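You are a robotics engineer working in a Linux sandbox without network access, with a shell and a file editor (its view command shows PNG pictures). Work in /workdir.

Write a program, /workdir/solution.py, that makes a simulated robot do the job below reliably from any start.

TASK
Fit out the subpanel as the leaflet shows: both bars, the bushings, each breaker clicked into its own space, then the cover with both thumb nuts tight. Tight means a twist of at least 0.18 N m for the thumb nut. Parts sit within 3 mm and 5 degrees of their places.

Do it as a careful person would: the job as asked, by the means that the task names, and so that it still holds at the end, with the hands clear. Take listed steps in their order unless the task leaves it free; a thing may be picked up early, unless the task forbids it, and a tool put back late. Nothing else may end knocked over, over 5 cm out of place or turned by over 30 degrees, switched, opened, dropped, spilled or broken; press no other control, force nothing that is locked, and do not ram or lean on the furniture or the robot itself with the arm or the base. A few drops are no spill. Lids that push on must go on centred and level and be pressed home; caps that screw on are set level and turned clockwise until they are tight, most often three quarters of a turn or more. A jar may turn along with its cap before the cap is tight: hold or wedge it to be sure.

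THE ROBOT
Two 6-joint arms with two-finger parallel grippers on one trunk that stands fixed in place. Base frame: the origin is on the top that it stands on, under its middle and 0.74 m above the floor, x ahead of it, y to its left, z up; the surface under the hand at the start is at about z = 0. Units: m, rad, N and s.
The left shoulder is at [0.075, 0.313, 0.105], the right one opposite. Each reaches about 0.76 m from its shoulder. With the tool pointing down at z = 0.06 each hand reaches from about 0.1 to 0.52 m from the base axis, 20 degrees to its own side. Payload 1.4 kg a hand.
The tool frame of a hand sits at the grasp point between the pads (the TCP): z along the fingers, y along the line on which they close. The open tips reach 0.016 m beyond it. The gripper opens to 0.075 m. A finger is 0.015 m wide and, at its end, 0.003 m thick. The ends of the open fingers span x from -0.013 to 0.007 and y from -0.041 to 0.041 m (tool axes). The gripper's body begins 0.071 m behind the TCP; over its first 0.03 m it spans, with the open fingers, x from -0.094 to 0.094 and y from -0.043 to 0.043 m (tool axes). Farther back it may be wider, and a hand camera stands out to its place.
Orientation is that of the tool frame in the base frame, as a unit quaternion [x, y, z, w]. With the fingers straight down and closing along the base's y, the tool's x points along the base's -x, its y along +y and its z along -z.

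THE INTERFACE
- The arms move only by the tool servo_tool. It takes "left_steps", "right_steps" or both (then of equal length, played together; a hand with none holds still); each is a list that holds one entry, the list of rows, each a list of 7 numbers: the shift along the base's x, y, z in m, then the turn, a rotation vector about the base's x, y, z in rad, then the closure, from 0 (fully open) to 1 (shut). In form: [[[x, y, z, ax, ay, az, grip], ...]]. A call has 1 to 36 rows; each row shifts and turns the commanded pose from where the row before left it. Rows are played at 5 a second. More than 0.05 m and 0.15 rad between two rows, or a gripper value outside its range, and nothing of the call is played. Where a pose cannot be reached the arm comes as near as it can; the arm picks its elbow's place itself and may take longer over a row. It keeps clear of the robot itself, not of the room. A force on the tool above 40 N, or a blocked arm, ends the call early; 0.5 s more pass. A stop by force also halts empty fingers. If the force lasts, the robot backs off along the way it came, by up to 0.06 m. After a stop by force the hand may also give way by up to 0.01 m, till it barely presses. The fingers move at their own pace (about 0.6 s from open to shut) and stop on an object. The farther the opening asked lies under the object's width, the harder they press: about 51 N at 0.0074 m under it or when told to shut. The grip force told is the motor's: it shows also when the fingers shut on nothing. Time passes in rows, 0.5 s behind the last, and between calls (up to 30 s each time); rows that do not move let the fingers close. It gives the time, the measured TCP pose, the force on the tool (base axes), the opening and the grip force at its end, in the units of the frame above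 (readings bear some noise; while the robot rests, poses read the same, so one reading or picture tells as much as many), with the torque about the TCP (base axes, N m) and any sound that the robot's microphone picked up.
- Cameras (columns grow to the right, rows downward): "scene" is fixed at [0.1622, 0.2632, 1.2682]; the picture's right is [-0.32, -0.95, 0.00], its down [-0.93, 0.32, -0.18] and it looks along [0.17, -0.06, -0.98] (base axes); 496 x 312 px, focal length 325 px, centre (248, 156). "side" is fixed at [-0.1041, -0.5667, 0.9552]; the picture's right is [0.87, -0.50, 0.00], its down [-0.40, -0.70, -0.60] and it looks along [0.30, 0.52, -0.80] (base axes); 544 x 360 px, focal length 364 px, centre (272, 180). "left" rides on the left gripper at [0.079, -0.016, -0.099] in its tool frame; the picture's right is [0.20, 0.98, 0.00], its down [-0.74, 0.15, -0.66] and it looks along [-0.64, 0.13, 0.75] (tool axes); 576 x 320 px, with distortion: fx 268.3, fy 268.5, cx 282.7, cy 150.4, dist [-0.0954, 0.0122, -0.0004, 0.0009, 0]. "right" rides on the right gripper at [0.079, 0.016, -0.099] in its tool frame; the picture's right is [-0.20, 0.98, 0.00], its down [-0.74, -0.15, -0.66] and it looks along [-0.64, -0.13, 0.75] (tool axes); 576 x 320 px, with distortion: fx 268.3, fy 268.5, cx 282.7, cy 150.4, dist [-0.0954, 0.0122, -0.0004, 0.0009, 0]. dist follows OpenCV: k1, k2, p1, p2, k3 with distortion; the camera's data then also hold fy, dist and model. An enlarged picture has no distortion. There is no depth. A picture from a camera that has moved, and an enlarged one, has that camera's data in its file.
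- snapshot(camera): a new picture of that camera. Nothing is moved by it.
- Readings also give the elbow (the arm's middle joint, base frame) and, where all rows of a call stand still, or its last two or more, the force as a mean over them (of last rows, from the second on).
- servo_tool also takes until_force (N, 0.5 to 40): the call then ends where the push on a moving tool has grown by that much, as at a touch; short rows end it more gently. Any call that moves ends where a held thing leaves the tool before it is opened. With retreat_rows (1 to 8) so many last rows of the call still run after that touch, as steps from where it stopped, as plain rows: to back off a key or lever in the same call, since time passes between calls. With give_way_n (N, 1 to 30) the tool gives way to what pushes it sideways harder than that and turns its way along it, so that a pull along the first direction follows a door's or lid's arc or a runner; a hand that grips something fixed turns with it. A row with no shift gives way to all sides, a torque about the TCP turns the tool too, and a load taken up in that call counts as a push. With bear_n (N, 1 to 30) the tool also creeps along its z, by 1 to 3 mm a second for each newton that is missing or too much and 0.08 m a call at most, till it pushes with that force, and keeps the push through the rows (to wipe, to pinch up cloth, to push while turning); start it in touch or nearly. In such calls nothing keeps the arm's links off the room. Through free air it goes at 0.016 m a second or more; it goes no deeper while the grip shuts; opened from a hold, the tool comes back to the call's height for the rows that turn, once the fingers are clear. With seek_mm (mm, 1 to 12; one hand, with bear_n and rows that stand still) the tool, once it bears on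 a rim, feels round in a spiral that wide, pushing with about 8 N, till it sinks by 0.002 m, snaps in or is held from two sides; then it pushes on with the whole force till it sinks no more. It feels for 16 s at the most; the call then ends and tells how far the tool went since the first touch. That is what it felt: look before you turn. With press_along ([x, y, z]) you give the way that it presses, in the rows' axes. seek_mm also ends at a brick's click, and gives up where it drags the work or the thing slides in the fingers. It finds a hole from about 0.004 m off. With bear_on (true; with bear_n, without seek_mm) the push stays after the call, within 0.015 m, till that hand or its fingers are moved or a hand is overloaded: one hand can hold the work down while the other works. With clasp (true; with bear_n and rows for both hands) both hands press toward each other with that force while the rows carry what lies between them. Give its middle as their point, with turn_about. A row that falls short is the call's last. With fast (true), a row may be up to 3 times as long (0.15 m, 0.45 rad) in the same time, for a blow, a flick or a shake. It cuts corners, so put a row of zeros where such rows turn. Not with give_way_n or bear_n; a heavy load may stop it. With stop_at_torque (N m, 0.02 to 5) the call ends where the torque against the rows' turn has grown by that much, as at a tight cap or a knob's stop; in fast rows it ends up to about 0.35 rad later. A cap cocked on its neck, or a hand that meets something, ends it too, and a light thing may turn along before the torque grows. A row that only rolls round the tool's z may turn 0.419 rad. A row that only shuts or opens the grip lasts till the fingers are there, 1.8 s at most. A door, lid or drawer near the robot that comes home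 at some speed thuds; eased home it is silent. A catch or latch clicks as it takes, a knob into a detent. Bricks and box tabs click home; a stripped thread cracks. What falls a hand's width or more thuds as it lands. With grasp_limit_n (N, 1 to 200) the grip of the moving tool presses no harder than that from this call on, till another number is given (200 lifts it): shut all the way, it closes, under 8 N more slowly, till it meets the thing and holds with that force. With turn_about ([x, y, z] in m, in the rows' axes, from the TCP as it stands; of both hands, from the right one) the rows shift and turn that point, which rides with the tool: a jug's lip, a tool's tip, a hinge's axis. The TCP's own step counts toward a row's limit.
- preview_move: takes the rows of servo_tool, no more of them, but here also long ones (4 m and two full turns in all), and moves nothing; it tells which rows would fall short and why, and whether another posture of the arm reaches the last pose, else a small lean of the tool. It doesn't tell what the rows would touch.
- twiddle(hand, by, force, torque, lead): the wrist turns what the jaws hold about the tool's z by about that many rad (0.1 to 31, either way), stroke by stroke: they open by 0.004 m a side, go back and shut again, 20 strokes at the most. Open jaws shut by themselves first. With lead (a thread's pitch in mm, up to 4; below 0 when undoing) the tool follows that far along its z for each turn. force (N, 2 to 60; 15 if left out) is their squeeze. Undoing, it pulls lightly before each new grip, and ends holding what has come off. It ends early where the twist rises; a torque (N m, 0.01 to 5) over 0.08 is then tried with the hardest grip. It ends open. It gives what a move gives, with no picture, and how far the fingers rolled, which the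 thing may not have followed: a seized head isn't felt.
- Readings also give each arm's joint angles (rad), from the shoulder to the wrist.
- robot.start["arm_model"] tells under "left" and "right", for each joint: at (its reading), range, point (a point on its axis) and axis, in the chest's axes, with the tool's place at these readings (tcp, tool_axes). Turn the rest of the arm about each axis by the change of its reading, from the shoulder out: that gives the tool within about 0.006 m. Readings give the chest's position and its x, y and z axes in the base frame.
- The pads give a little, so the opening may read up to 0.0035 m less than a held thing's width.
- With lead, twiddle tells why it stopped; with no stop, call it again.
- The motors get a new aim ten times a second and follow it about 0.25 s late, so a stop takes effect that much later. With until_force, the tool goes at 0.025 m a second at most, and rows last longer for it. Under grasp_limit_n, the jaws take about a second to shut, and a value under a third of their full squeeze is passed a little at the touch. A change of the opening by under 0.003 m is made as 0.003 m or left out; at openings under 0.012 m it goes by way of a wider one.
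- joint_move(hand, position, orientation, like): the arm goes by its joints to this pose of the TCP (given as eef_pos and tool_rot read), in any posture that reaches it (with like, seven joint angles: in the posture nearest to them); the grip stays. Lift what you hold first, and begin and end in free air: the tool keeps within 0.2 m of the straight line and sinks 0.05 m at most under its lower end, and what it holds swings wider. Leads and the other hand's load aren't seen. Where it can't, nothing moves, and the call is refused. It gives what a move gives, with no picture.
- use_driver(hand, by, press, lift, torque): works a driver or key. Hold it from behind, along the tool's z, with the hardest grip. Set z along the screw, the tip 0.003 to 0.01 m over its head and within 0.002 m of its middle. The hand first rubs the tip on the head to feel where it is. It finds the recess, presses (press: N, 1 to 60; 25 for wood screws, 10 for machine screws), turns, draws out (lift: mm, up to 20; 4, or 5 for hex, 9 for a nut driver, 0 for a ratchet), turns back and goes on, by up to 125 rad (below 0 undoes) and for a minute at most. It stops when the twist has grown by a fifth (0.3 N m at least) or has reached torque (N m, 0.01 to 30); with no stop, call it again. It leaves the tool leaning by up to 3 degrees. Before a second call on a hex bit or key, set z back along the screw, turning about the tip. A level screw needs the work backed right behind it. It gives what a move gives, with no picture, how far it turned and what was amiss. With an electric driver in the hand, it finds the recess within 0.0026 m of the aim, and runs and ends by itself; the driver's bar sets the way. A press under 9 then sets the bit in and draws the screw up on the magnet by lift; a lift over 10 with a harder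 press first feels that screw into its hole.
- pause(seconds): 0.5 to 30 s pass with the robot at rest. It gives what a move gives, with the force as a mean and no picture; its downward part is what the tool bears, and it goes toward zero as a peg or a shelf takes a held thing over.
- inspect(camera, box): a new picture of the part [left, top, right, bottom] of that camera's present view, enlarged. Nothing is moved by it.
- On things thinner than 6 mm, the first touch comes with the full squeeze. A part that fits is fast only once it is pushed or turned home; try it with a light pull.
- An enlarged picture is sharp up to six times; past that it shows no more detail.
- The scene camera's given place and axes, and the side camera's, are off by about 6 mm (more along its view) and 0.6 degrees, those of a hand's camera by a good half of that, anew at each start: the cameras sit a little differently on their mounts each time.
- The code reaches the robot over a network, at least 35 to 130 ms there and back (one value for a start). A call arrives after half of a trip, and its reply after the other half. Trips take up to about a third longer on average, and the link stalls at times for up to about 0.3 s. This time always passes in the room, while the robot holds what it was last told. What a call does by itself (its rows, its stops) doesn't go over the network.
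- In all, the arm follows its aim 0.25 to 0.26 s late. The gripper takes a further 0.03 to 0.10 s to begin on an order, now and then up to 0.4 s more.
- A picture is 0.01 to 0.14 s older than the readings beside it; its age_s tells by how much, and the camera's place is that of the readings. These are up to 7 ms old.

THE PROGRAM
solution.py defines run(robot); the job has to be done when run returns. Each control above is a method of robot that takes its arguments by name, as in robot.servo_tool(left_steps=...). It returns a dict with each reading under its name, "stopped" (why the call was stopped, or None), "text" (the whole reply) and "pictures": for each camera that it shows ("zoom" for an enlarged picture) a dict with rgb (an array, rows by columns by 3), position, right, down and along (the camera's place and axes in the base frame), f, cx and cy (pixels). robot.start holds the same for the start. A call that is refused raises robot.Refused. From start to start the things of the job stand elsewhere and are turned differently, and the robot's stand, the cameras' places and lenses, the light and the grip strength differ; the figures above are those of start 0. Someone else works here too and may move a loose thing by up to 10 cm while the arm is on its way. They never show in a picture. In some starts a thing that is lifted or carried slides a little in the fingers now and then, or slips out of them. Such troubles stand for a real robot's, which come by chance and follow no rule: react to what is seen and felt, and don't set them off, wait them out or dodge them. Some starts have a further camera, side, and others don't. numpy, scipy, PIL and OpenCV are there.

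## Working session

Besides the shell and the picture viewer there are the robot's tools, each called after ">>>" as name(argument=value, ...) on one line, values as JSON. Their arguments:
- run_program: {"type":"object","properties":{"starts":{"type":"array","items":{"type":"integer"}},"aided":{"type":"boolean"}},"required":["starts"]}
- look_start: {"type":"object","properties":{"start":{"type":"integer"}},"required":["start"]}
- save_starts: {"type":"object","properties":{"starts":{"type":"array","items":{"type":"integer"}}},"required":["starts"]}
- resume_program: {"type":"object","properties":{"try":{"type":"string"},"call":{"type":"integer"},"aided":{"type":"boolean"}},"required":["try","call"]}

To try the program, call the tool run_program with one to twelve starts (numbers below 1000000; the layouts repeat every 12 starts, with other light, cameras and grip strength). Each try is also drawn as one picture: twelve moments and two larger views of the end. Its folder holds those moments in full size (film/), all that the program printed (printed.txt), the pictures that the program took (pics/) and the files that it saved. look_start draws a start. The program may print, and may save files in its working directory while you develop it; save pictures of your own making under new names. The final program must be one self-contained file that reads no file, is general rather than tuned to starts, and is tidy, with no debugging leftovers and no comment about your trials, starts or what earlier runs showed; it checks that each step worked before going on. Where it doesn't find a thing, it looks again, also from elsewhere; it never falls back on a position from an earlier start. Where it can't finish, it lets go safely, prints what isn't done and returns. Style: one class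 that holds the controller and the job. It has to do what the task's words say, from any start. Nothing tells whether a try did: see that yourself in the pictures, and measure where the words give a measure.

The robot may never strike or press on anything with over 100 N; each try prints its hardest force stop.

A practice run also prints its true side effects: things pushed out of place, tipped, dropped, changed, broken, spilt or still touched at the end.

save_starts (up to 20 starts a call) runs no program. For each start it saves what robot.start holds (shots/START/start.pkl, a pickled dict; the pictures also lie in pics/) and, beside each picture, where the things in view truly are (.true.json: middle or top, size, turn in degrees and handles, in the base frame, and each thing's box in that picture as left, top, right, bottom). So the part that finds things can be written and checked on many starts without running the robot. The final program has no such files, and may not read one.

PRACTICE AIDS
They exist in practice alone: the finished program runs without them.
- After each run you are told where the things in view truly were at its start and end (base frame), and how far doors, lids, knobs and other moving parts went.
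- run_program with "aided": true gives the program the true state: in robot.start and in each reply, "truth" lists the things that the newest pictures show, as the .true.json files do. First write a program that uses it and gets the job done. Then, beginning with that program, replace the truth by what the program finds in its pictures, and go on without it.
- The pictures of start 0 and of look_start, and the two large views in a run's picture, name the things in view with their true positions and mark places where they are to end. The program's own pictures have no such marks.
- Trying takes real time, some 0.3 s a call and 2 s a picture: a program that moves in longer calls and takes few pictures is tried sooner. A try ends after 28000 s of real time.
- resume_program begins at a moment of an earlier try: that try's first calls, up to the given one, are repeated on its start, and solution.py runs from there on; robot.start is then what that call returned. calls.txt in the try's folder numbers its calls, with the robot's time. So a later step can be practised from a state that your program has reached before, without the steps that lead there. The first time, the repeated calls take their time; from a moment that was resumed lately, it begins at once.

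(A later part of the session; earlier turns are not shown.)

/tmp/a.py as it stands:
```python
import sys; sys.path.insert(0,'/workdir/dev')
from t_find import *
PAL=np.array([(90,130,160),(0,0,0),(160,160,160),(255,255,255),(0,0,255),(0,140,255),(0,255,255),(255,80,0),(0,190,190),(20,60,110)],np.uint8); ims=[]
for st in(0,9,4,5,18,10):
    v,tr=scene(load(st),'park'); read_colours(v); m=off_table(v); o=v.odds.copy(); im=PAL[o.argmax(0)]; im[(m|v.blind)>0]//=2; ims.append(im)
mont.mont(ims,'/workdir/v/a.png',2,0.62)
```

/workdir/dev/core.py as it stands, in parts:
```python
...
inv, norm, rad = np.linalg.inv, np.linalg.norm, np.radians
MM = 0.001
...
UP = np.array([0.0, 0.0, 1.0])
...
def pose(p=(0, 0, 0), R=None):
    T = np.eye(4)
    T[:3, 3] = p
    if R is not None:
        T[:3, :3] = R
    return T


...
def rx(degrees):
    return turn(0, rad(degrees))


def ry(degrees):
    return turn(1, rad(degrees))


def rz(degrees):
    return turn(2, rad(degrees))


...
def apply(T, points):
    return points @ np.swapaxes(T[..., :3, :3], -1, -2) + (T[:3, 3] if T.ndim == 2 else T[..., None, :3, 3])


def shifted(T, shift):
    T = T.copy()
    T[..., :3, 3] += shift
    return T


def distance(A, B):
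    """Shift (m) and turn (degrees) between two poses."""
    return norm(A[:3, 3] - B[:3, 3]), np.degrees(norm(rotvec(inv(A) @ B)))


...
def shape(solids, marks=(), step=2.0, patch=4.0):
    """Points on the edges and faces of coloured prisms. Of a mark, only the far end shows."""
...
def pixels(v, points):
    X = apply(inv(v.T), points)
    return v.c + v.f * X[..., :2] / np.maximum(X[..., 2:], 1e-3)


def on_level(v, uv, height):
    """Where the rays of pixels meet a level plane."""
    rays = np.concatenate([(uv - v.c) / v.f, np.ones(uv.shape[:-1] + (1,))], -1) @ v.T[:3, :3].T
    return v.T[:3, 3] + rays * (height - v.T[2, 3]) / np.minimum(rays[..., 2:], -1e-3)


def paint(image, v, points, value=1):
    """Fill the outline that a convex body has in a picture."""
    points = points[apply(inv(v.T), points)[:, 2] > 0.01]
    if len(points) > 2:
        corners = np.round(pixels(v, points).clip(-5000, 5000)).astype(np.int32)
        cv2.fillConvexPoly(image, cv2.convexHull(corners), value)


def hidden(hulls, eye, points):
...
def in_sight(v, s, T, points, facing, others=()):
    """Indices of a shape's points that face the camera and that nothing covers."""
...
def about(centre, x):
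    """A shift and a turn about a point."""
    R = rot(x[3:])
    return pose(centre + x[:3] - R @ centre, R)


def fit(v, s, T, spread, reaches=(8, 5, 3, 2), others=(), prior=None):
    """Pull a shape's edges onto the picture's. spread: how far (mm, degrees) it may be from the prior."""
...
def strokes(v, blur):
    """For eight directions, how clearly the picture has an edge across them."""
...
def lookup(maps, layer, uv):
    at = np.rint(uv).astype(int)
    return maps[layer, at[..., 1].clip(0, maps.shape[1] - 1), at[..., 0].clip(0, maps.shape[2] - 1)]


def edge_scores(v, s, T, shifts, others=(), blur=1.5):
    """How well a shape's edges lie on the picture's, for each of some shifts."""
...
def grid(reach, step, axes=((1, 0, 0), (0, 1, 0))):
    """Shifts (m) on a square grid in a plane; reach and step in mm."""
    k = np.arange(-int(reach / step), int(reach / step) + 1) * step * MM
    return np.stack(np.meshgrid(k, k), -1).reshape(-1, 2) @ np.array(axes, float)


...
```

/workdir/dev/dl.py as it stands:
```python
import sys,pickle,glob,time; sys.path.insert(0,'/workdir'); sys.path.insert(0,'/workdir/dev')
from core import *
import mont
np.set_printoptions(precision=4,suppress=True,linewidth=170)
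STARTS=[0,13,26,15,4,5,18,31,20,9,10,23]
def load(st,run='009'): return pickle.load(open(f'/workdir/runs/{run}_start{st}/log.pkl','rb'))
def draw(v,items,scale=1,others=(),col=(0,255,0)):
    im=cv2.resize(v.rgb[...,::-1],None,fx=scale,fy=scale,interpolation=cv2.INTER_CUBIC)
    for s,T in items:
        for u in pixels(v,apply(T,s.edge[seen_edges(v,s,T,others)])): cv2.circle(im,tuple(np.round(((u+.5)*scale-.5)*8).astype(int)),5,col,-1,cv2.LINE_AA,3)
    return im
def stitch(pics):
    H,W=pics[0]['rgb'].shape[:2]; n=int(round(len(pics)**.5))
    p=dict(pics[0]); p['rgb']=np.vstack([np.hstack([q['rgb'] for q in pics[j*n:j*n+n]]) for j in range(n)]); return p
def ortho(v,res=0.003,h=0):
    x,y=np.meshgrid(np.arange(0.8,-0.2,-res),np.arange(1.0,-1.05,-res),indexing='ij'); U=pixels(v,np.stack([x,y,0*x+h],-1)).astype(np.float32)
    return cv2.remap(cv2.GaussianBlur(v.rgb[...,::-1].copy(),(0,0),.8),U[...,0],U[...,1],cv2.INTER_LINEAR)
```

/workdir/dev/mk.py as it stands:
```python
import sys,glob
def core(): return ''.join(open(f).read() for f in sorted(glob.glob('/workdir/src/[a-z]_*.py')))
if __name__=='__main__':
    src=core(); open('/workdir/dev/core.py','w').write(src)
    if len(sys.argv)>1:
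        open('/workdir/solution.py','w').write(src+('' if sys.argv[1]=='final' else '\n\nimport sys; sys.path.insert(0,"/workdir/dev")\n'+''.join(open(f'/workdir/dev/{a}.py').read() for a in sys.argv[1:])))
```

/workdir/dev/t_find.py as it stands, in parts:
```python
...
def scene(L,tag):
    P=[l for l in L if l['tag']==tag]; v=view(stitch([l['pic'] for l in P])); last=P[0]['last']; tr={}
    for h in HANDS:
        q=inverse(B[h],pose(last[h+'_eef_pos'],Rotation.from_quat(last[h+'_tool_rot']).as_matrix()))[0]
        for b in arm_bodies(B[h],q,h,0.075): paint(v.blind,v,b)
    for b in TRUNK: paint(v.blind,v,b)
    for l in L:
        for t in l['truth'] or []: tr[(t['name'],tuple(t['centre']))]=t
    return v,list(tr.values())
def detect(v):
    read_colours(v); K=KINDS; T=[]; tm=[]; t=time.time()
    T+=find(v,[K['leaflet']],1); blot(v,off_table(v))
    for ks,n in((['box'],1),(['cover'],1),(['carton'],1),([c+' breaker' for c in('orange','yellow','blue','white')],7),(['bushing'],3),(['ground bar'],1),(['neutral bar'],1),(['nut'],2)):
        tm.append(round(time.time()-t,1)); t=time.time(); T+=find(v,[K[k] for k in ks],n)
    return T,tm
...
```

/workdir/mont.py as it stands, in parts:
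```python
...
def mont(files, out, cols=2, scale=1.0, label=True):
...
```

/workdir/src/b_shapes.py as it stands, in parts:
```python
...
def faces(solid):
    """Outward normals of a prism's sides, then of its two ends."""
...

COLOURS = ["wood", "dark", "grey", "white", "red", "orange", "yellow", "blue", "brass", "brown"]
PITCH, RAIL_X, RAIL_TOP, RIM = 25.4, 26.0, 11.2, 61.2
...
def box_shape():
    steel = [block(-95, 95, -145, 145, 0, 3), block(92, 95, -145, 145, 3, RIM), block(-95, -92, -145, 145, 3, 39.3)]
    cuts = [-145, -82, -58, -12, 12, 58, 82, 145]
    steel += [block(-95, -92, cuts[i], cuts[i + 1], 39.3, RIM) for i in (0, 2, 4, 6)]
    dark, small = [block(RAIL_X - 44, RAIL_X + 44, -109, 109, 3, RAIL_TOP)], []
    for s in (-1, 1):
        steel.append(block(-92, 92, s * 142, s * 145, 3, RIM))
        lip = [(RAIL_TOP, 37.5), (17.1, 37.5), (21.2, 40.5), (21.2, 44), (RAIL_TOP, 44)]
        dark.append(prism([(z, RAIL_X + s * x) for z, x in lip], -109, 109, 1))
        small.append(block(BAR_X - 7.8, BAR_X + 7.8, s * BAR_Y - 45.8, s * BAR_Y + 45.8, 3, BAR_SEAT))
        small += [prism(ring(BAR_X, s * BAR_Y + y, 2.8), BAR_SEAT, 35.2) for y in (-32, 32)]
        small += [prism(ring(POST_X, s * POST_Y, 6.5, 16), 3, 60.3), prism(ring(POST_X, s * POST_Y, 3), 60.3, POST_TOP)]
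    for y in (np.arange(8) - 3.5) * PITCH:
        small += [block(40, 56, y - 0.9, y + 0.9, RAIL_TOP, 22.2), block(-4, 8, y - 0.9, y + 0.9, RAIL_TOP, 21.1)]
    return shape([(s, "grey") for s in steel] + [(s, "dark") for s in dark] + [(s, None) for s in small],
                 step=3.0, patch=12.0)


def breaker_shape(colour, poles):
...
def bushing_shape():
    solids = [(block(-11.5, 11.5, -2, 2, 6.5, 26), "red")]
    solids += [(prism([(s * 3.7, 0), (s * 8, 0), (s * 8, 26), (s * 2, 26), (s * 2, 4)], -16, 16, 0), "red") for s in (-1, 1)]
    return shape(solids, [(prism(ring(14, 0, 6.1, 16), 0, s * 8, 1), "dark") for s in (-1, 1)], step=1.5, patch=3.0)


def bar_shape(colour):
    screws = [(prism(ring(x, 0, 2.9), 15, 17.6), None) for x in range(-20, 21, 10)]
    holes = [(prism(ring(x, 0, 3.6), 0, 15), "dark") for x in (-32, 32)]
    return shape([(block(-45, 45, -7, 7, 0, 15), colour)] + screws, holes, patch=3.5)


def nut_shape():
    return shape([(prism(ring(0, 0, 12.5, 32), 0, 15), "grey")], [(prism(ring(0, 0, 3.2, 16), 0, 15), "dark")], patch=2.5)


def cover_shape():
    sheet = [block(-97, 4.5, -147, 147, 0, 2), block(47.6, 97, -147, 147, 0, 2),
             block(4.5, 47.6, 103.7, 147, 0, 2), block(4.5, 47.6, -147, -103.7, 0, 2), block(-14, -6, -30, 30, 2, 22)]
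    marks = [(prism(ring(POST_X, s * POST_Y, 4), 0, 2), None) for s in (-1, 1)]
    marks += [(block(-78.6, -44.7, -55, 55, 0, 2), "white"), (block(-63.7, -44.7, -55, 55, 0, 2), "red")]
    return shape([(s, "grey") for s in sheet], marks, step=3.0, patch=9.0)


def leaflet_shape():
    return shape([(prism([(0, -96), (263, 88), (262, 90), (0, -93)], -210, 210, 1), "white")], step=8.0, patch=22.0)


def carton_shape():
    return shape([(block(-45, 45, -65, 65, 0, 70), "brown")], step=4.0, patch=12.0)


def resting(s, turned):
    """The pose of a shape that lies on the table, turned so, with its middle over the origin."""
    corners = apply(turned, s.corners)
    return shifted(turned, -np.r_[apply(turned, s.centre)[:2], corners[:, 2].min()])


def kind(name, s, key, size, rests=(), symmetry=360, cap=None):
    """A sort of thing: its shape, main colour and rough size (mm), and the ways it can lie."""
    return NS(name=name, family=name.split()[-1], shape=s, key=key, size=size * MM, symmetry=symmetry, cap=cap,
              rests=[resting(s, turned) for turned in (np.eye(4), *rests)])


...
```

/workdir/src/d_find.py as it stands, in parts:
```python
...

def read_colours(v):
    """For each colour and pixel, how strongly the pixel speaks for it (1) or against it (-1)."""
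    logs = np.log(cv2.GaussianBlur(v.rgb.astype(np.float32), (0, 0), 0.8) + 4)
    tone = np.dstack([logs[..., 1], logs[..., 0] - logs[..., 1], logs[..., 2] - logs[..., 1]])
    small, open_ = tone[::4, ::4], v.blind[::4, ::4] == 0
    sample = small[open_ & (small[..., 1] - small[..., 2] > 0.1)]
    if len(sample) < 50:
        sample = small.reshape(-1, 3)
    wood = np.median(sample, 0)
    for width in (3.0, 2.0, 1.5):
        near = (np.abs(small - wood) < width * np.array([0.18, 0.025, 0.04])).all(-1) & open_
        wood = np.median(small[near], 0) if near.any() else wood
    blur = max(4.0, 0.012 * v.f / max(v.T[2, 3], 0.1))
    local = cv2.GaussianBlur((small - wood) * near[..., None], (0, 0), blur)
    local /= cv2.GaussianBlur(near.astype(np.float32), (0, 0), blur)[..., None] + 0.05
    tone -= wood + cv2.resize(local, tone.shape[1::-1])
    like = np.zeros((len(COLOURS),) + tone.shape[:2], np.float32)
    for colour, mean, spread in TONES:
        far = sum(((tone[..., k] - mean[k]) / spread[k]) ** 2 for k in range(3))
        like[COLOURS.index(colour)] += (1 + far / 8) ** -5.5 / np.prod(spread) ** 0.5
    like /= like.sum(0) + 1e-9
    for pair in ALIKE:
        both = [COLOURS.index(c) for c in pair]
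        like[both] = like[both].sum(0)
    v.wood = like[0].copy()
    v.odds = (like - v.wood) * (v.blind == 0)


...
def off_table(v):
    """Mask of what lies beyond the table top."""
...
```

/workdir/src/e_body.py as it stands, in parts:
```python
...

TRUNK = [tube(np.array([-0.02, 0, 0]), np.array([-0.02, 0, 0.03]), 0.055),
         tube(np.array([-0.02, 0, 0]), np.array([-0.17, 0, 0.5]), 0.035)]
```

View /workdir/v/a.png

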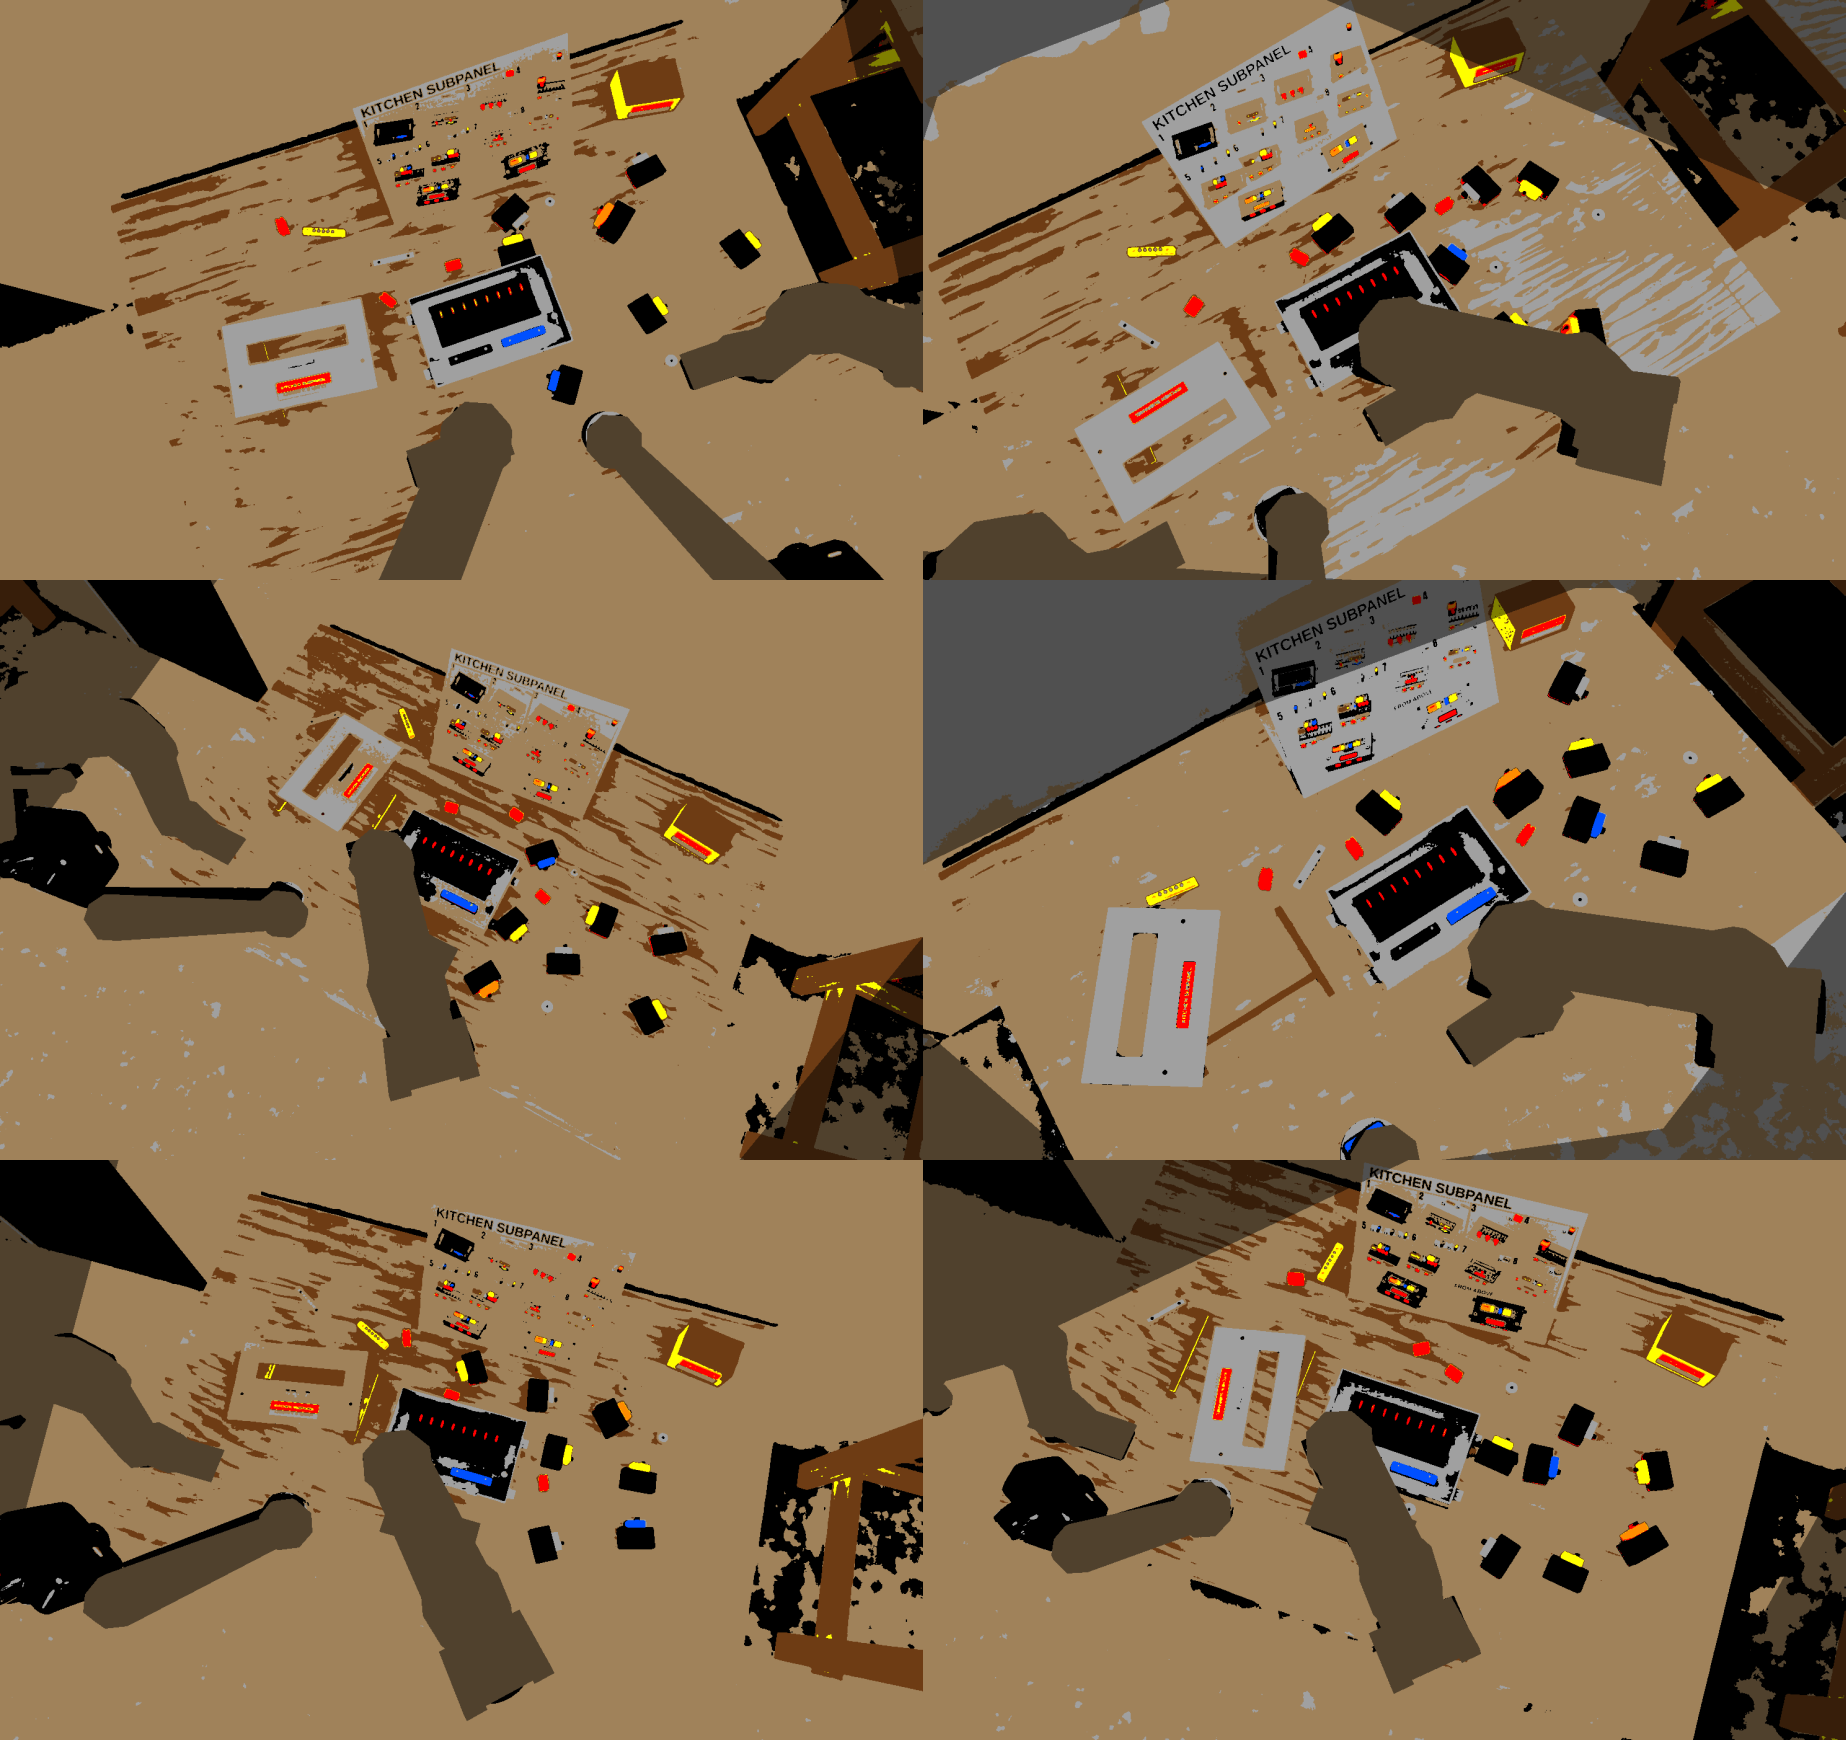

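```bash
cd /workdir; python3 - <<'E'
p='src/d_find.py'; s=open(p).read()
a=s.index('def read_colours'); b=s.index('    like = np.zeros(')
s=s[:a]+'''def bare_wood(v, tone):
    """The tone that the bare table has across a picture."""
    small = tone[2::4, 2::4]
    uv = np.stack(np.meshgrid(np.arange(small.shape[1]), np.arange(small.shape[0])), -1) * 4.0 + 2
    place = on_level(v, uv, 0.0)
    table = (v.blind[2::4, 2::4] == 0) & (np.abs(place[..., 0] - 0.3) < 0.36) & (np.abs(place[..., 1]) < 0.95)
    if table.sum() < 100:
        table[:] = True
    warmth = small[..., 1] - small[..., 2]
    light = table & (small[..., 0] > np.percentile(small[table][:, 0], 80) - 0.4)
    near = light & (warmth >= np.percentile(warmth[light], 50))
    wood = np.zeros_like(small) + np.median(small[near], 0)
    span = float(np.sqrt(table.sum()))
    for blur, width in ((span / 4, 2.0), (span / 7, 1.5), (span / 12, 1.2), (span / 20, 1.0)):
        off = (small - wood) / width
        near = (v.blind[2::4, 2::4] == 0) & (np.abs(off) < [0.15, 0.04, 0.08]).all(-1) & (off[..., 2] - off[..., 1] < 0.06 / width)
        near = near.astype(np.float32) * np.where(table, 1, 0.3).astype(np.float32)
        wood += (cv2.GaussianBlur((small - wood) * near[..., None], (0, 0), blur)
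                 / (cv2.GaussianBlur(near, (0, 0), blur)[..., None] + 0.05))
    return cv2.resize(wood, tone.shape[1::-1])


def read_colours(v):
    """For each colour and pixel, how strongly the pixel speaks for it (1) or against it (-1)."""
    logs = np.log(cv2.GaussianBlur(v.rgb.astype(np.float32), (0, 0), 0.8) + 4)
    tone = np.dstack([logs[..., 1], logs[..., 0] - logs[..., 1], logs[..., 2] - logs[..., 1]])
    tone -= bare_wood(v, tone)
'''+s[b:]
open(p,'w').write(s)
E
python3 dev/mk.py; python3 /tmp/a.py
```

```text
(no output)
```

View /workdir/v/a.png

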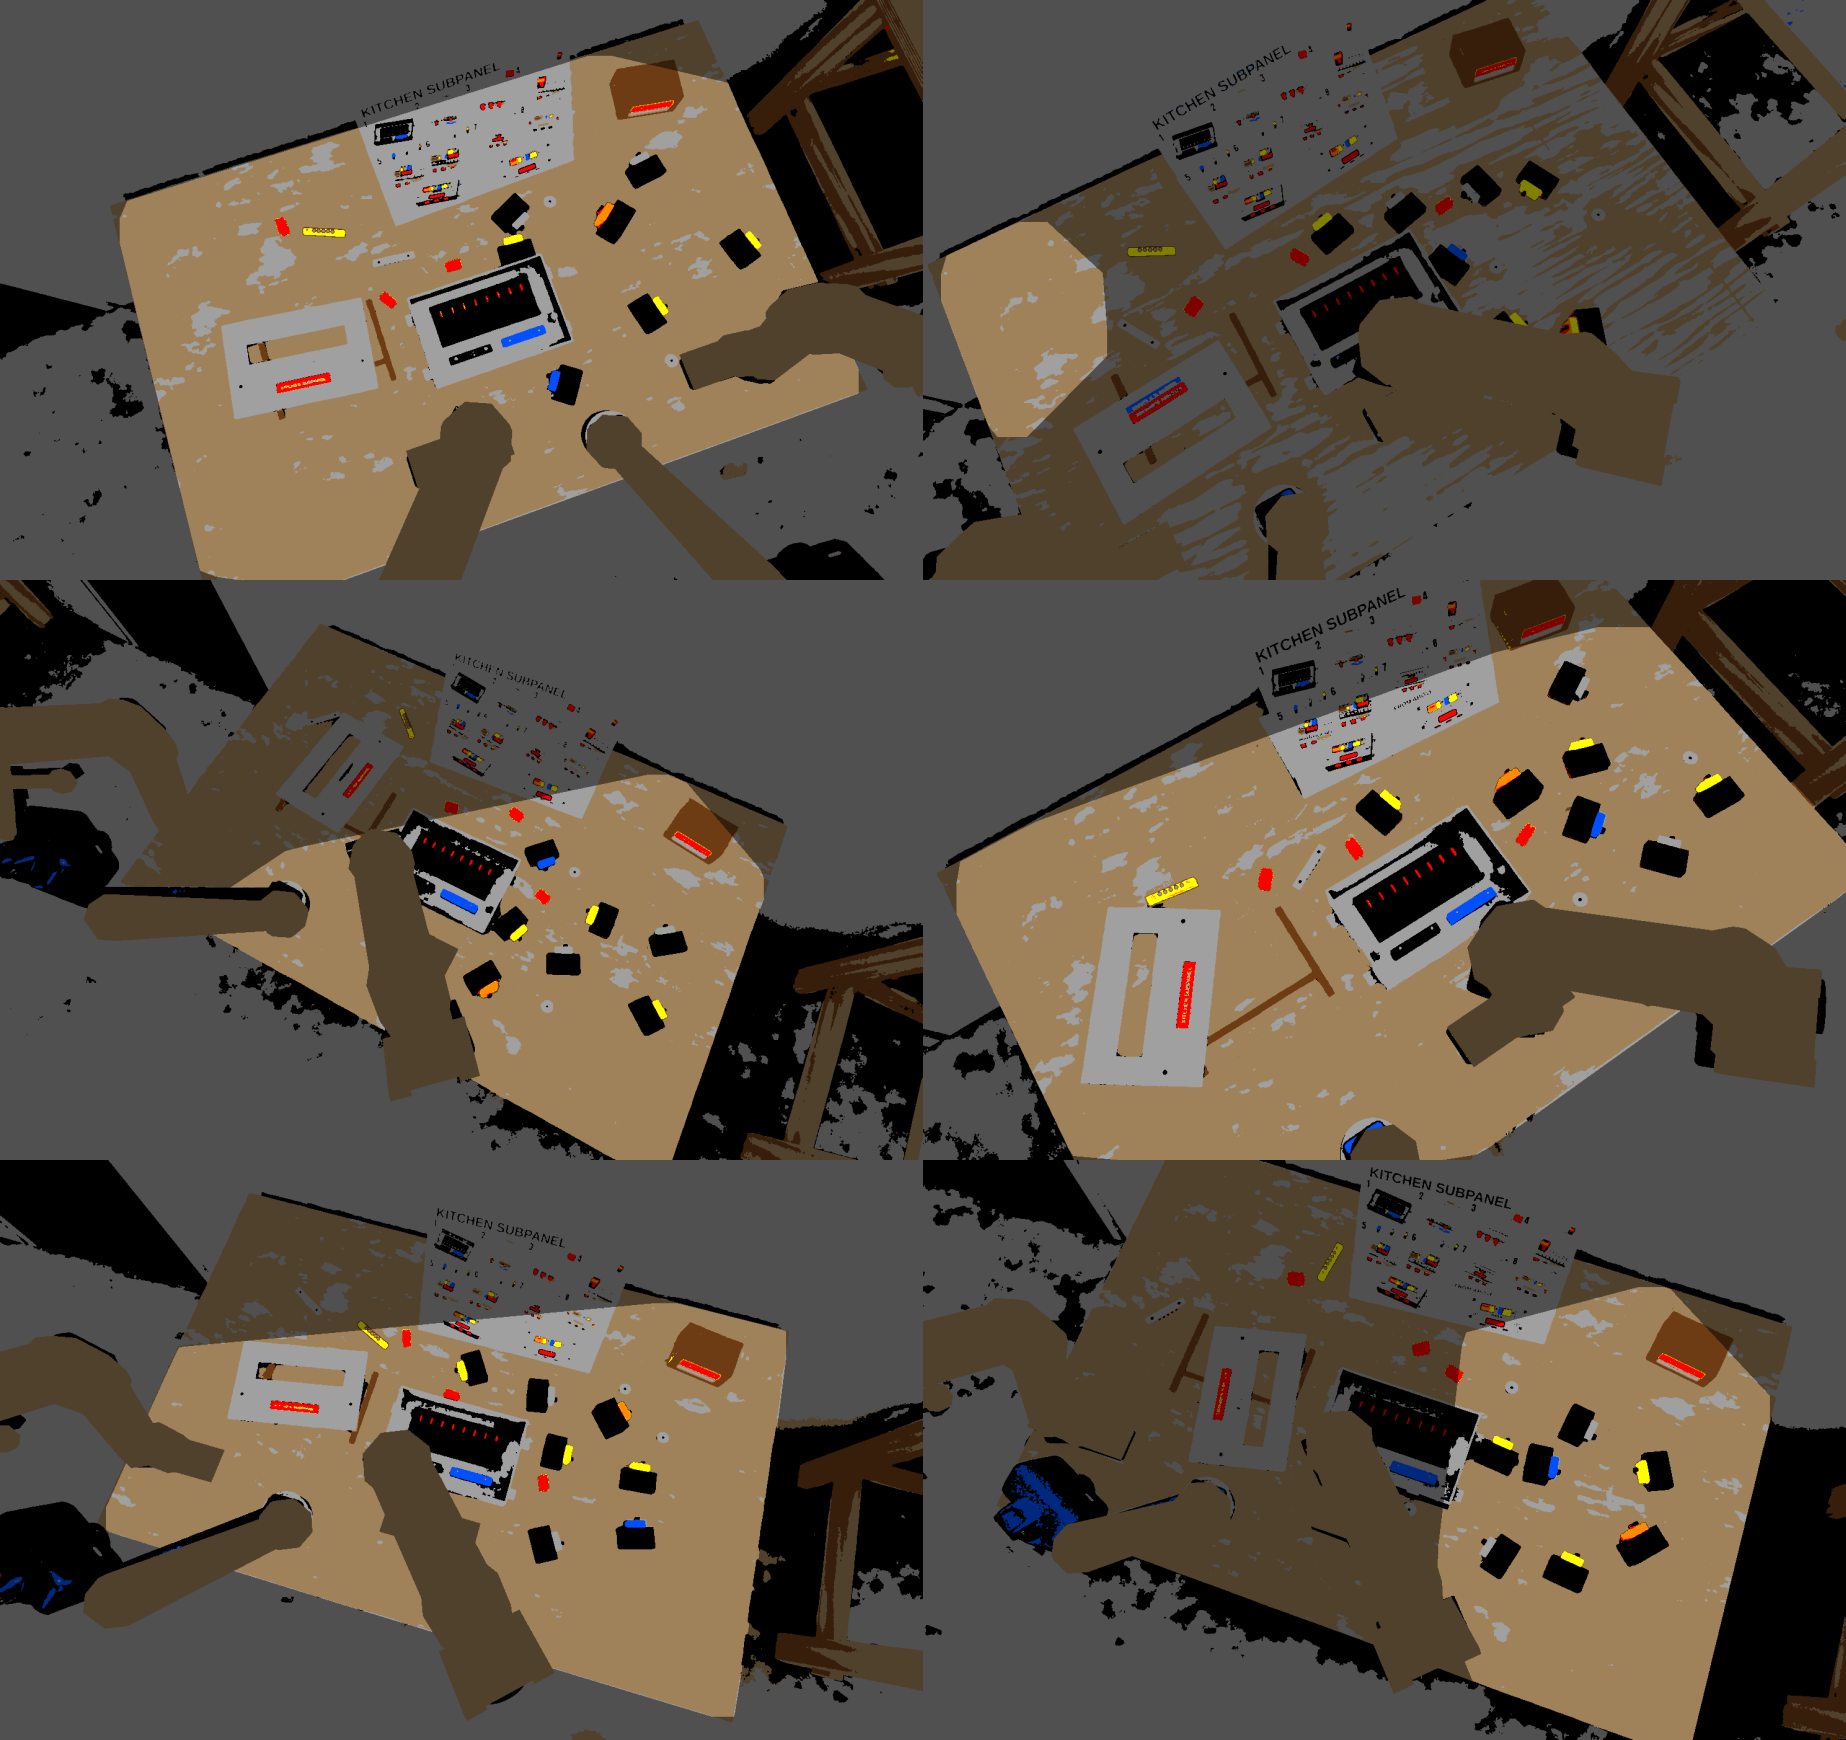

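```bash
cd /workdir; python3 - <<'E'
p='src/d_find.py'; s=open(p).read()
s=s[:s.index('    v.wood = like[0].copy()')]+'''    like[COLOURS.index("any")] = 1 - like[0]
    v.odds = (like - like[0]) * (v.blind == 0)
    v.odds[0] = -v.odds[COLOURS.index("any")]
    change = (cv2.Sobel(v.grey, cv2.CV_32F, 1, 0) ** 2 + cv2.Sobel(v.grey, cv2.CV_32F, 0, 1) ** 2).sum(2) / 64
    v.sharp = change / (change + 100)


def blot(v, bodies, grow=0):
    """Take convex bodies out of a picture."""
    mask = np.zeros_like(v.blind)
    for body in bodies:
        paint(mask, v, body)
    mask = cv2.dilate(mask, np.ones((2 * grow + 1,) * 2, np.uint8))
    v.blind |= mask
    for maps in [v.odds] * (v.odds is not None) + list(v.strokes.values()):
        maps[:, mask > 0] = 0


def solids_of(thing):
    return [apply(thing.T, solid) for solid in thing.kind.shape.solids]


def facing_spots(v, s, T, most=150):
    """Places, colours and shares of the points on a shape's near faces."""
    rays = apply(inv(T), v.T[:3, 3]) - s.spot
    area = s.area * (rays * s.facing).sum(1) / norm(rays, axis=1)
    i = np.flatnonzero(area > 0.05 * s.area)
    i = i[np.argsort((i * 0.618034) % 1)[:most]]
    return apply(T, s.spot[i]), s.tint[i], area[i] / area[i].sum()


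def around(v, k, T):
    """Points on the table just outside a thing's outline."""
    outline = cv2.convexHull(pixels(v, apply(T, k.shape.corners)).astype(np.float32))[:, 0]
    outline = np.vstack([outline, outline[:1]])
    length = np.r_[0, np.cumsum(norm(np.diff(outline, axis=0), axis=1))]
    at = np.linspace(0, length[-1], 40, endpoint=False)
    points = on_level(v, np.c_[np.interp(at, length, outline[:, 0]), np.interp(at, length, outline[:, 1])], 0.0)
    along = np.roll(points, -1, 0) - np.roll(points, 1, 0)
    out = np.cross(along, UP) / (norm(along, axis=1)[:, None] + 1e-9)
    return points + out * np.sign(((points - points.mean(0)) * out).sum()) * (3 * MM + 0.06 * k.size)


def colour_scores(v, k, T, shifts):
    points, tint, share = facing_spots(v, k.shape, T)
    return (lookup(v.odds, tint, pixels(v, points + shifts[:, None])) @ share
            + 0.4 * lookup(v.odds, 0, pixels(v, around(v, k, T) + shifts[:, None])).mean(1))


def judge(v, k, T):
    """How well a thing explains the picture, by colour and edges, and how much of it shows."""
    s, eye = k.shape, apply(inv(T), v.T[:3, 3])
    area = s.area * ((eye - s.spot) * s.facing).sum(1) / norm(eye - s.spot, axis=1)
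    front = np.flatnonzero(area > 0)
    front = front[~hidden(s.hulls, eye, s.spot[front])]
    i = in_sight(v, s, T, s.spot, area > 0)
    found = NS(kind=k, T=T, shown=area[i].sum() / max(area[front].sum(), 1e-9), colour=0.0, cap=0.0, edges=0.0, score=0.0)
    if len(i) >= 8:
        odds = lookup(v.odds, s.tint[i], pixels(v, apply(T, s.spot[i])))
        cap = s.tint[i] == COLOURS.index(k.cap or k.key)
        found.colour = float(odds @ area[i] / area[i].sum())
        found.cap = float(odds[cap].mean()) if cap.any() else 0.0
        found.edges = fit(v, s, T, (0.2,) * 6, (2,)).match
        bare = lookup(v.odds, 0, pixels(v, around(v, k, T))).mean()
        found.score = 0.5 * found.colour + 0.2 * found.cap + 0.2 * bare + 1.5 * found.edges + 0.2 * min(found.shown, 0.7)
    return found


def level_spread(k):
    """How far a thing on the table may be from a first guess; the cover can lie aslant on its stand."""
    return (8, 8, 6, 2.5, 2.5, 8) if k.name == "cover" else (6, 6, 0.5, 0.3, 0.3, 8)


def polish(v, k, T, reach, swing):
    """The best fit within some mm and degrees of a pose on the table."""
    s, shifts = k.shape, grid(reach, reach / 4)
    trials = [about(apply(T, s.centre), np.r_[0, 0, 0, 0, 0, rad(a)]) @ T for a in np.linspace(-swing, swing, 5)]
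    scores = np.array([0.5 * colour_scores(v, k, t, shifts) + edge_scores(v, s, t, shifts) for t in trials])
    a, b = np.unravel_index(scores.argmax(), scores.shape)
    return judge(v, k, fit(v, s, shifted(trials[a], shifts[b]), level_spread(k), (5, 3, 2)).T)


def search_at(v, k, seed, rests):
    """The best ways for a thing to lie where its main colour shows at a pixel."""
    s, tries = k.shape, []
    reach = max(0.4 * k.size, norm(s.centre - s.corners, axis=1).max() - k.size / 2) / MM
    shifts, step = grid(reach, reach / (5 if reach < 25 else 8)), 10 if k.size < 0.1 else 6
    for r in rests:
        for yaw in k.yaws(r, step):
            T = rz(yaw) @ k.rests[r]
            T = shifted(T, on_level(v, seed, 0.0) * [1, 1, 0])
            points, tint, share = facing_spots(v, s, T)
            share = share * ((tint == COLOURS.index(k.key)) + 1e-6)
            middle = share @ points / share.sum()
            T = shifted(T, on_level(v, seed, middle[2]) - middle)
            scores = colour_scores(v, k, T, shifts)
            if k.key == "grey":
                scores += 2 * edge_scores(v, s, T, shifts)
            tries.append((scores.max(), shifted(T, shifts[scores.argmax()])))
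    tries.sort(key=lambda t: -t[0])
    picked = []
    for score, T in tries:
        if score > max(0.2, 0.75 * tries[0][0]) and len(picked) < 5 and all(distance(T, o)[1] > 2.2 * step for o in picked):
            picked.append(T)
    return [polish(v, k, T, max(reach / 5, 3), step * 0.7) for T in picked]


def seeds(v, k):
    """Pixels within the arms' reach where a thing's main colour and edges are densest, the best first."""
    size = k.size * v.f / norm(v.T[:3, 3] - on_level(v, np.array(v.blind.shape[::-1]) / 2, 0.0))
    shrink = max(1, int(size / 8))
    colour, sharp = (cv2.GaussianBlur(cv2.resize(m, None, fx=1 / shrink, fy=1 / shrink, interpolation=cv2.INTER_AREA),
                                      (0, 0), size / shrink / 3.5)
                     for m in (v.odds[COLOURS.index(k.key)].clip(0, 1), v.sharp * (v.blind == 0)))
    pale = k.key in ("grey", "white")
    dense = (colour + 0.1) * sharp if pale else colour
    rows, columns = np.nonzero((dense >= cv2.dilate(dense, np.ones((5, 5), np.uint8))) & (dense > (0.015 if pale else 0.15)))
    uv = ((np.c_[columns, rows] + 0.5) * shrink - 0.5)[np.argsort(-dense[rows, columns])]
    x, y, _ = on_level(v, uv, 0.0).T
    return uv[(x > -0.13) & (np.hypot(x - 0.06, np.abs(y) - 0.3) < 0.7 + k.size)], size


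PLAUSIBLE, CERTAIN = 1.35, 1.85


def plausible(found):
    return found.score > PLAUSIBLE and found.shown > 0.35 and found.cap > -0.25 * (found.kind.key == "grey")


def find(v, kinds, most, every_rest=False):
    """Up to so many things of these kinds, which share their main colour. Each is taken out of the picture."""
    things, doubtful, tried = [], [], []
    while len(things) < most:
        points, size = seeds(v, kinds[0])
        fresh = [p for p in points if all(norm(p - old) > size / 4 for old in tried)]
        if fresh and len(tried) < 2 * most + 8:
            tried.append(fresh[0])
            (x, y), r = fresh[0].astype(int), int(size) + 1
            for k in kinds:
                window = v.odds[COLOURS.index(k.cap or "any"), max(0, y - r):y + r, max(0, x - r):x + r]
                if (window > 0.5).sum() > 0.02 * size ** 2:
                    doubtful += search_at(v, k, fresh[0], range(len(k.rests)) if every_rest else k.usual)
            if not any(f.score > CERTAIN and plausible(f) for f in doubtful):
                continue
        doubtful = sorted(filter(plausible, doubtful), key=lambda f: -f.score)
        if not doubtful:
            break
        things.append(doubtful.pop(0))
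        blot(v, solids_of(things[-1]), 2)
        doubtful = [judge(v, f.kind, f.T) for f in doubtful]
    return things
'''
open(p,'w').write(s)
p='src/b_shapes.py'; s=open(p).read()
s=s.replace('"brass", "brown"]','"brass", "brown", "any"]').replace('[(s, "grey") for s in steel]','[(s, "any") for s in steel]').replace('-210, 210, 1), "white")','-210, 210, 1), "any")')
a=s.index('def kind(')
s=s[:a]+'''def kind(name, s, key, size, rests=(), usual=(0,), symmetry=360, cap=None):
    """A sort of thing: its shape, main colour and rough size (mm), and the ways it can lie."""
    def yaws(rest, step):
        if name in ("box", "leaflet"):
            return range(-42, 43, step)
        return range(0, symmetry if rest == 0 else 360 if cap or name == "bushing" else 180, step)
    rests = [resting(s, turned) for turned in (np.eye(4), *rests)]
    if name == "cover":
        rests = [shifted(rests[0], 10 * MM * UP)]
    return NS(name=name, family=name.split()[-1], shape=s, key=key, size=size * MM, symmetry=symmetry, cap=cap,
              rests=rests, usual=usual, yaws=yaws)


KINDS = {k.name: k for k in [
    kind("box", box_shape(), "dark", 200),
    kind("cover", cover_shape(), "grey", 200),
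    kind("leaflet", leaflet_shape(), "white", 260),
    kind("carton", carton_shape(), "brown", 100, symmetry=180),
    *[kind(colour + " breaker", breaker_shape(colour, poles), "dark", 50, (rx(90), rx(-90), ry(90), ry(-90)), (1, 2), cap=colour)
      for colour, poles in (("orange", 2), ("yellow", 1), ("blue", 1), ("white", 1))],
    kind("bushing", bushing_shape(), "red", 22, (rx(90), rx(180), ry(90)), symmetry=180),
    kind("ground bar", bar_shape("brass"), "brass", 30, (rx(90), rx(-90), rx(180)), symmetry=180),
    kind("neutral bar", bar_shape("grey"), "grey", 30, (rx(90), rx(-90), rx(180)), symmetry=180),
    kind("nut", nut_shape(), "grey", 22, (rx(90),), symmetry=1)]}
'''
open(p,'w').write(s)
p='src/e_body.py'; s=open(p).read()
s=s.replace("np.array([-0.17, 0, 0.5]), 0.035)]","np.array([-0.2, 0, 0.6]), 0.04)]").replace("0.03]), 0.055)","0.03]), 0.064)"); open(p,'w').write(s)
p='dev/t_find.py'; s=open(p).read()
s=s.replace("T+=find(v,[K['leaflet']],1); blot(v,off_table(v))","").replace("((['box'],1),","((['box'],1),(['leaflet'],1),").replace("    \n","").replace("for t in l['truth'] or []: tr[(t['name'],tuple(t['centre']))]=t","for t in l['truth'] or []: tr[(t['name'],tuple(np.round(t['centre'],2)))]=t")
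open(p,'w').write(s)
E
python3 dev/mk.py; cd dev; python3 t_find.py park 0 13 26 15 4 5 > /tmp/o1 & python3 t_find.py park 18 31 20 9 10 23 >/tmp/o2; wait; cat /tmp/o1 /tmp/o2
```

```text
0 11s bo 0/2.17 co 9/2.11 ca 14/1.85 yebr 11/2.11 whbr 13/2.19 yebr 13/2.32 orbr 12/2.23 whbr 11/2.07 blbr 11/2.20 yebr 11/2.20 bu 9/2.22 bu 10/2.33 bu 9/2.15 grba 9/2.10 !!neba 324/1.41 !!nu 225/1.36 MISSING ['neutral bar', 'thumb nut', 'thumb nut']
13 9s bo 0/2.26 co 6/2.16 ca 0/1.72 yebr 7/2.03 whbr 8/2.03 whbr 8/2.09 yebr 6/2.27 orbr 7/2.19 yebr 7/2.34 blbr 6/2.21 bu 8/2.38 bu 8/2.34 bu 8/2.23 grba 8/2.10 !!neba 288/1.53 !!nu 282/1.37 MISSING ['neutral bar', 'thumb nut', 'thumb nut', 'leaflet']
26 13s bo 0/1.85 co 11/2.19 ca 0/1.72 orbr 17/1.92 blbr 10/2.25 yebr 17/2.09 yebr 16/1.89 yebr 14/2.21 whbr 11/1.96 whbr 15/1.83 bu 17/2.22 !!bu 20/2.23 bu 20/2.31 grba 19/2.06 !!neba 381/1.51 !!nu 499/1.67 !!nu 520/1.65 MISSING ['neutral bar', 'thumb nut', 'thumb nut', 'leaflet']
15 11s bo 0/2.21 co 11/2.10 ca 10/1.99 orbr 10/2.14 blbr 9/2.34 whbr 10/2.05 yebr 10/2.35 whbr 10/2.23 yebr 11/2.18 bu 10/2.19 bu 10/2.22 bu 11/2.30 grba 13/2.03 !!neba 305/1.49 MISSING ['neutral bar', 'yellow breaker', 'thumb nut', 'thumb nut']
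4 13s bo 0/2.10 co 7/2.03 ca 0/1.99 yebr 8/2.12 whbr 7/2.20 whbr 7/2.11 yebr 8/2.25 yebr 8/2.22 blbr 8/2.16 orbr 7/2.05 bu 8/2.20 bu 8/2.26 bu 7/2.31 grba 10/1.84 !!neba 562/1.47 !!nu 410/1.49 !!nu 470/1.45 MISSING ['neutral bar', 'thumb nut', 'thumb nut', 'leaflet']
5 9s bo 0/2.10 co 8/2.24 orbr 14/1.96 whbr 16/2.09 yebr 16/2.14 yebr 11/2.17 blbr 15/2.32 whbr 18/2.22 yebr 19/2.26 bu 7/2.27 bu 9/2.26 bu 13/2.35 grba 6/2.06 !!neba 383/1.48 !!nu 473/1.43 MISSING ['neutral bar', 'thumb nut', 'thumb nut', 'leaflet']
18 11s bo 0/2.10 co 3/2.20 ca 0/1.63 orbr 9/1.90 yebr 8/2.13 whbr 6/2.32 blbr 7/2.34 yebr 6/2.34 whbr 8/2.29 yebr 7/2.23 bu 6/2.20 bu 7/2.30 bu 6/2.11 grba 7/2.07 !!neba 529/1.43 !!nu 404/1.45 !!nu 365/1.42 MISSING ['neutral bar', 'thumb nut', 'thumb nut', 'leaflet']
31 12s bo 0/2.09 co 6/2.23 whbr 10/1.95 whbr 8/2.11 yebr 10/2.06 orbr 10/2.20 yebr 11/2.26 yebr 6/2.29 bu 5/2.35 bu 6/2.25 bu 8/2.37 grba 5/2.24 !!neba 436/1.54 !!nu 695/1.45 !!nu 627/1.43 MISSING ['neutral bar', 'blue breaker', 'thumb nut', 'thumb nut', 'leaflet']
20 11s bo 0/2.18 co 16/2.28 ca 0/2.02 yebr 11/2.19 orbr 8/2.18 blbr 9/2.41 whbr 11/2.06 whbr 9/2.22 yebr 12/2.29 yebr 13/2.33 bu 15/2.40 bu 16/2.26 bu 13/2.17 grba 16/2.09 !!neba 427/1.47 !!nu 428/1.40 !!nu 515/1.40 MISSING ['neutral bar', 'thumb nut', 'thumb nut', 'leaflet']
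9 16s bo 0/2.17 co 12/2.10 ca 0/1.89 whbr 12/1.96 yebr 12/2.06 blbr 13/1.97 whbr 12/1.99 !!yebr 124/1.94 yebr 13/2.36 bu 13/2.32 bu 13/2.26 bu 13/2.19 grba 14/2.16 !!neba 484/1.48 !!nu 449/1.55 MISSING ['neutral bar', 'orange double breaker', 'yellow breaker', 'thumb nut', 'thumb nut', 'leaflet']
10 10s bo 0/2.25 co 11/2.13 ca 0/2.07 yebr 13/2.05 whbr 14/2.34 blbr 14/2.22 yebr 15/2.35 orbr 16/2.25 whbr 14/2.26 yebr 16/2.31 bu 12/2.35 bu 12/2.38 bu 13/2.31 grba 12/2.19 !!neba 609/1.43 !!nu 207/1.54 !!nu 298/1.43 MISSING ['neutral bar', 'thumb nut', 'thumb nut', 'leaflet']
23 9s bo 0/2.21 co 11/2.21 ca 9/1.75 yebr 5/2.38 whbr 5/2.01 yebr 8/2.41 yebr 4/2.15 blbr 6/2.09 orbr 9/2.23 whbr 6/1.86 bu 13/2.29 bu 11/2.28 bu 15/2.23 grba 15/2.22 !!neba 453/1.46 !!nu 302/1.35 MISSING ['neutral bar', 'thumb nut', 'thumb nut', 'leaflet']
```

```bash
cd /workdir/dev; cat > /tmp/a.py <<'E'
import sys; sys.path.insert(0,'/workdir/dev')
from t_find import *
k=KINDS['leaflet']; ims=[]
for st in(13,4,9,5):
    v,tr=scene(load(st),'park'); read_colours(v); t=[t for t in tr if t['name']=='leaflet'][0]
    T=pose([*t['centre'][:2],0])@rz(t['yaw']+90); f=polish(v,k,T,24,3); print(st,t['centre'],f.T[:3,3],f.score,f.colour,f.edges,f.shown)
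    P,size=seeds(v,k); print(on_level(v,P[:3],0).round(2).tolist()); F=search_at(v,k,P[0],[0]); print([(g.T[:2,3].round(3).tolist(),round(g.score,2)) for g in F])
    ims.append(draw(v,[(k.shape,f.T)])[:520])
mont.mont(ims,'/workdir/v/a.png',2,0.55)
E
python3 /tmp/a.py
```

```text
13 [0.661, 0.133, 0.133] [0.6555 0.1311 0.    ] 1.6463346834547286 0.9327069265775916 0.7001395225524902 0.6541098930274272
[[0.8, 0.17, 0.0], [0.31, 0.53, 0.0], [0.3, 0.14, 0.0]]
[([0.654, 0.131], np.float64(1.56)), ([0.649, 0.128], np.float32(0.91)), ([0.649, 0.126], np.float32(0.85))]
4 [0.612, -0.313, 0.133] [ 0.5867 -0.3099 -0.    ] 1.4730009 0.7830081920795907 0.6330771446228027 1.0
[[0.74, -0.24, 0.0], [0.39, 0.09, 0.0], [0.23, -0.38, 0.0]]
[([0.621, -0.309], np.float32(1.22)), ([0.597, -0.313], np.float32(0.8)), ([0.62, -0.303], np.float32(0.83)), ([0.643, -0.246], np.float32(0.77)), ([0.679, -0.305], np.float32(0.74))]
9 [0.621, -0.319, 0.133] [ 0.64  -0.308 -0.   ] 1.177893 0.9847308206119115 0.3706505596637726 0.9924691775200211
[[0.74, -0.29, 0.0], [0.27, 0.11, 0.0], [0.29, -0.49, 0.0]]
[([0.628, -0.308], np.float32(1.33)), ([0.608, -0.308], np.float32(0.82)), ([0.659, -0.309], np.float32(0.74)), ([0.649, -0.288], np.float32(0.7))]
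5 [0.662, -0.437, 0.133] [ 0.6662 -0.4355 -0.    ] 1.3614715 0.9801044240157666 0.48709383606910706 0.9206890170210748
[[0.8, -0.48, 0.0], [0.39, 0.17, 0.0], [0.3, -0.24, 0.0]]
[([0.662, -0.434], np.float32(1.44)), ([0.71, -0.442], np.float32(0.92)), ([0.656, -0.409], np.float32(0.91)), ([0.707, -0.453], np.float32(0.75))]
```

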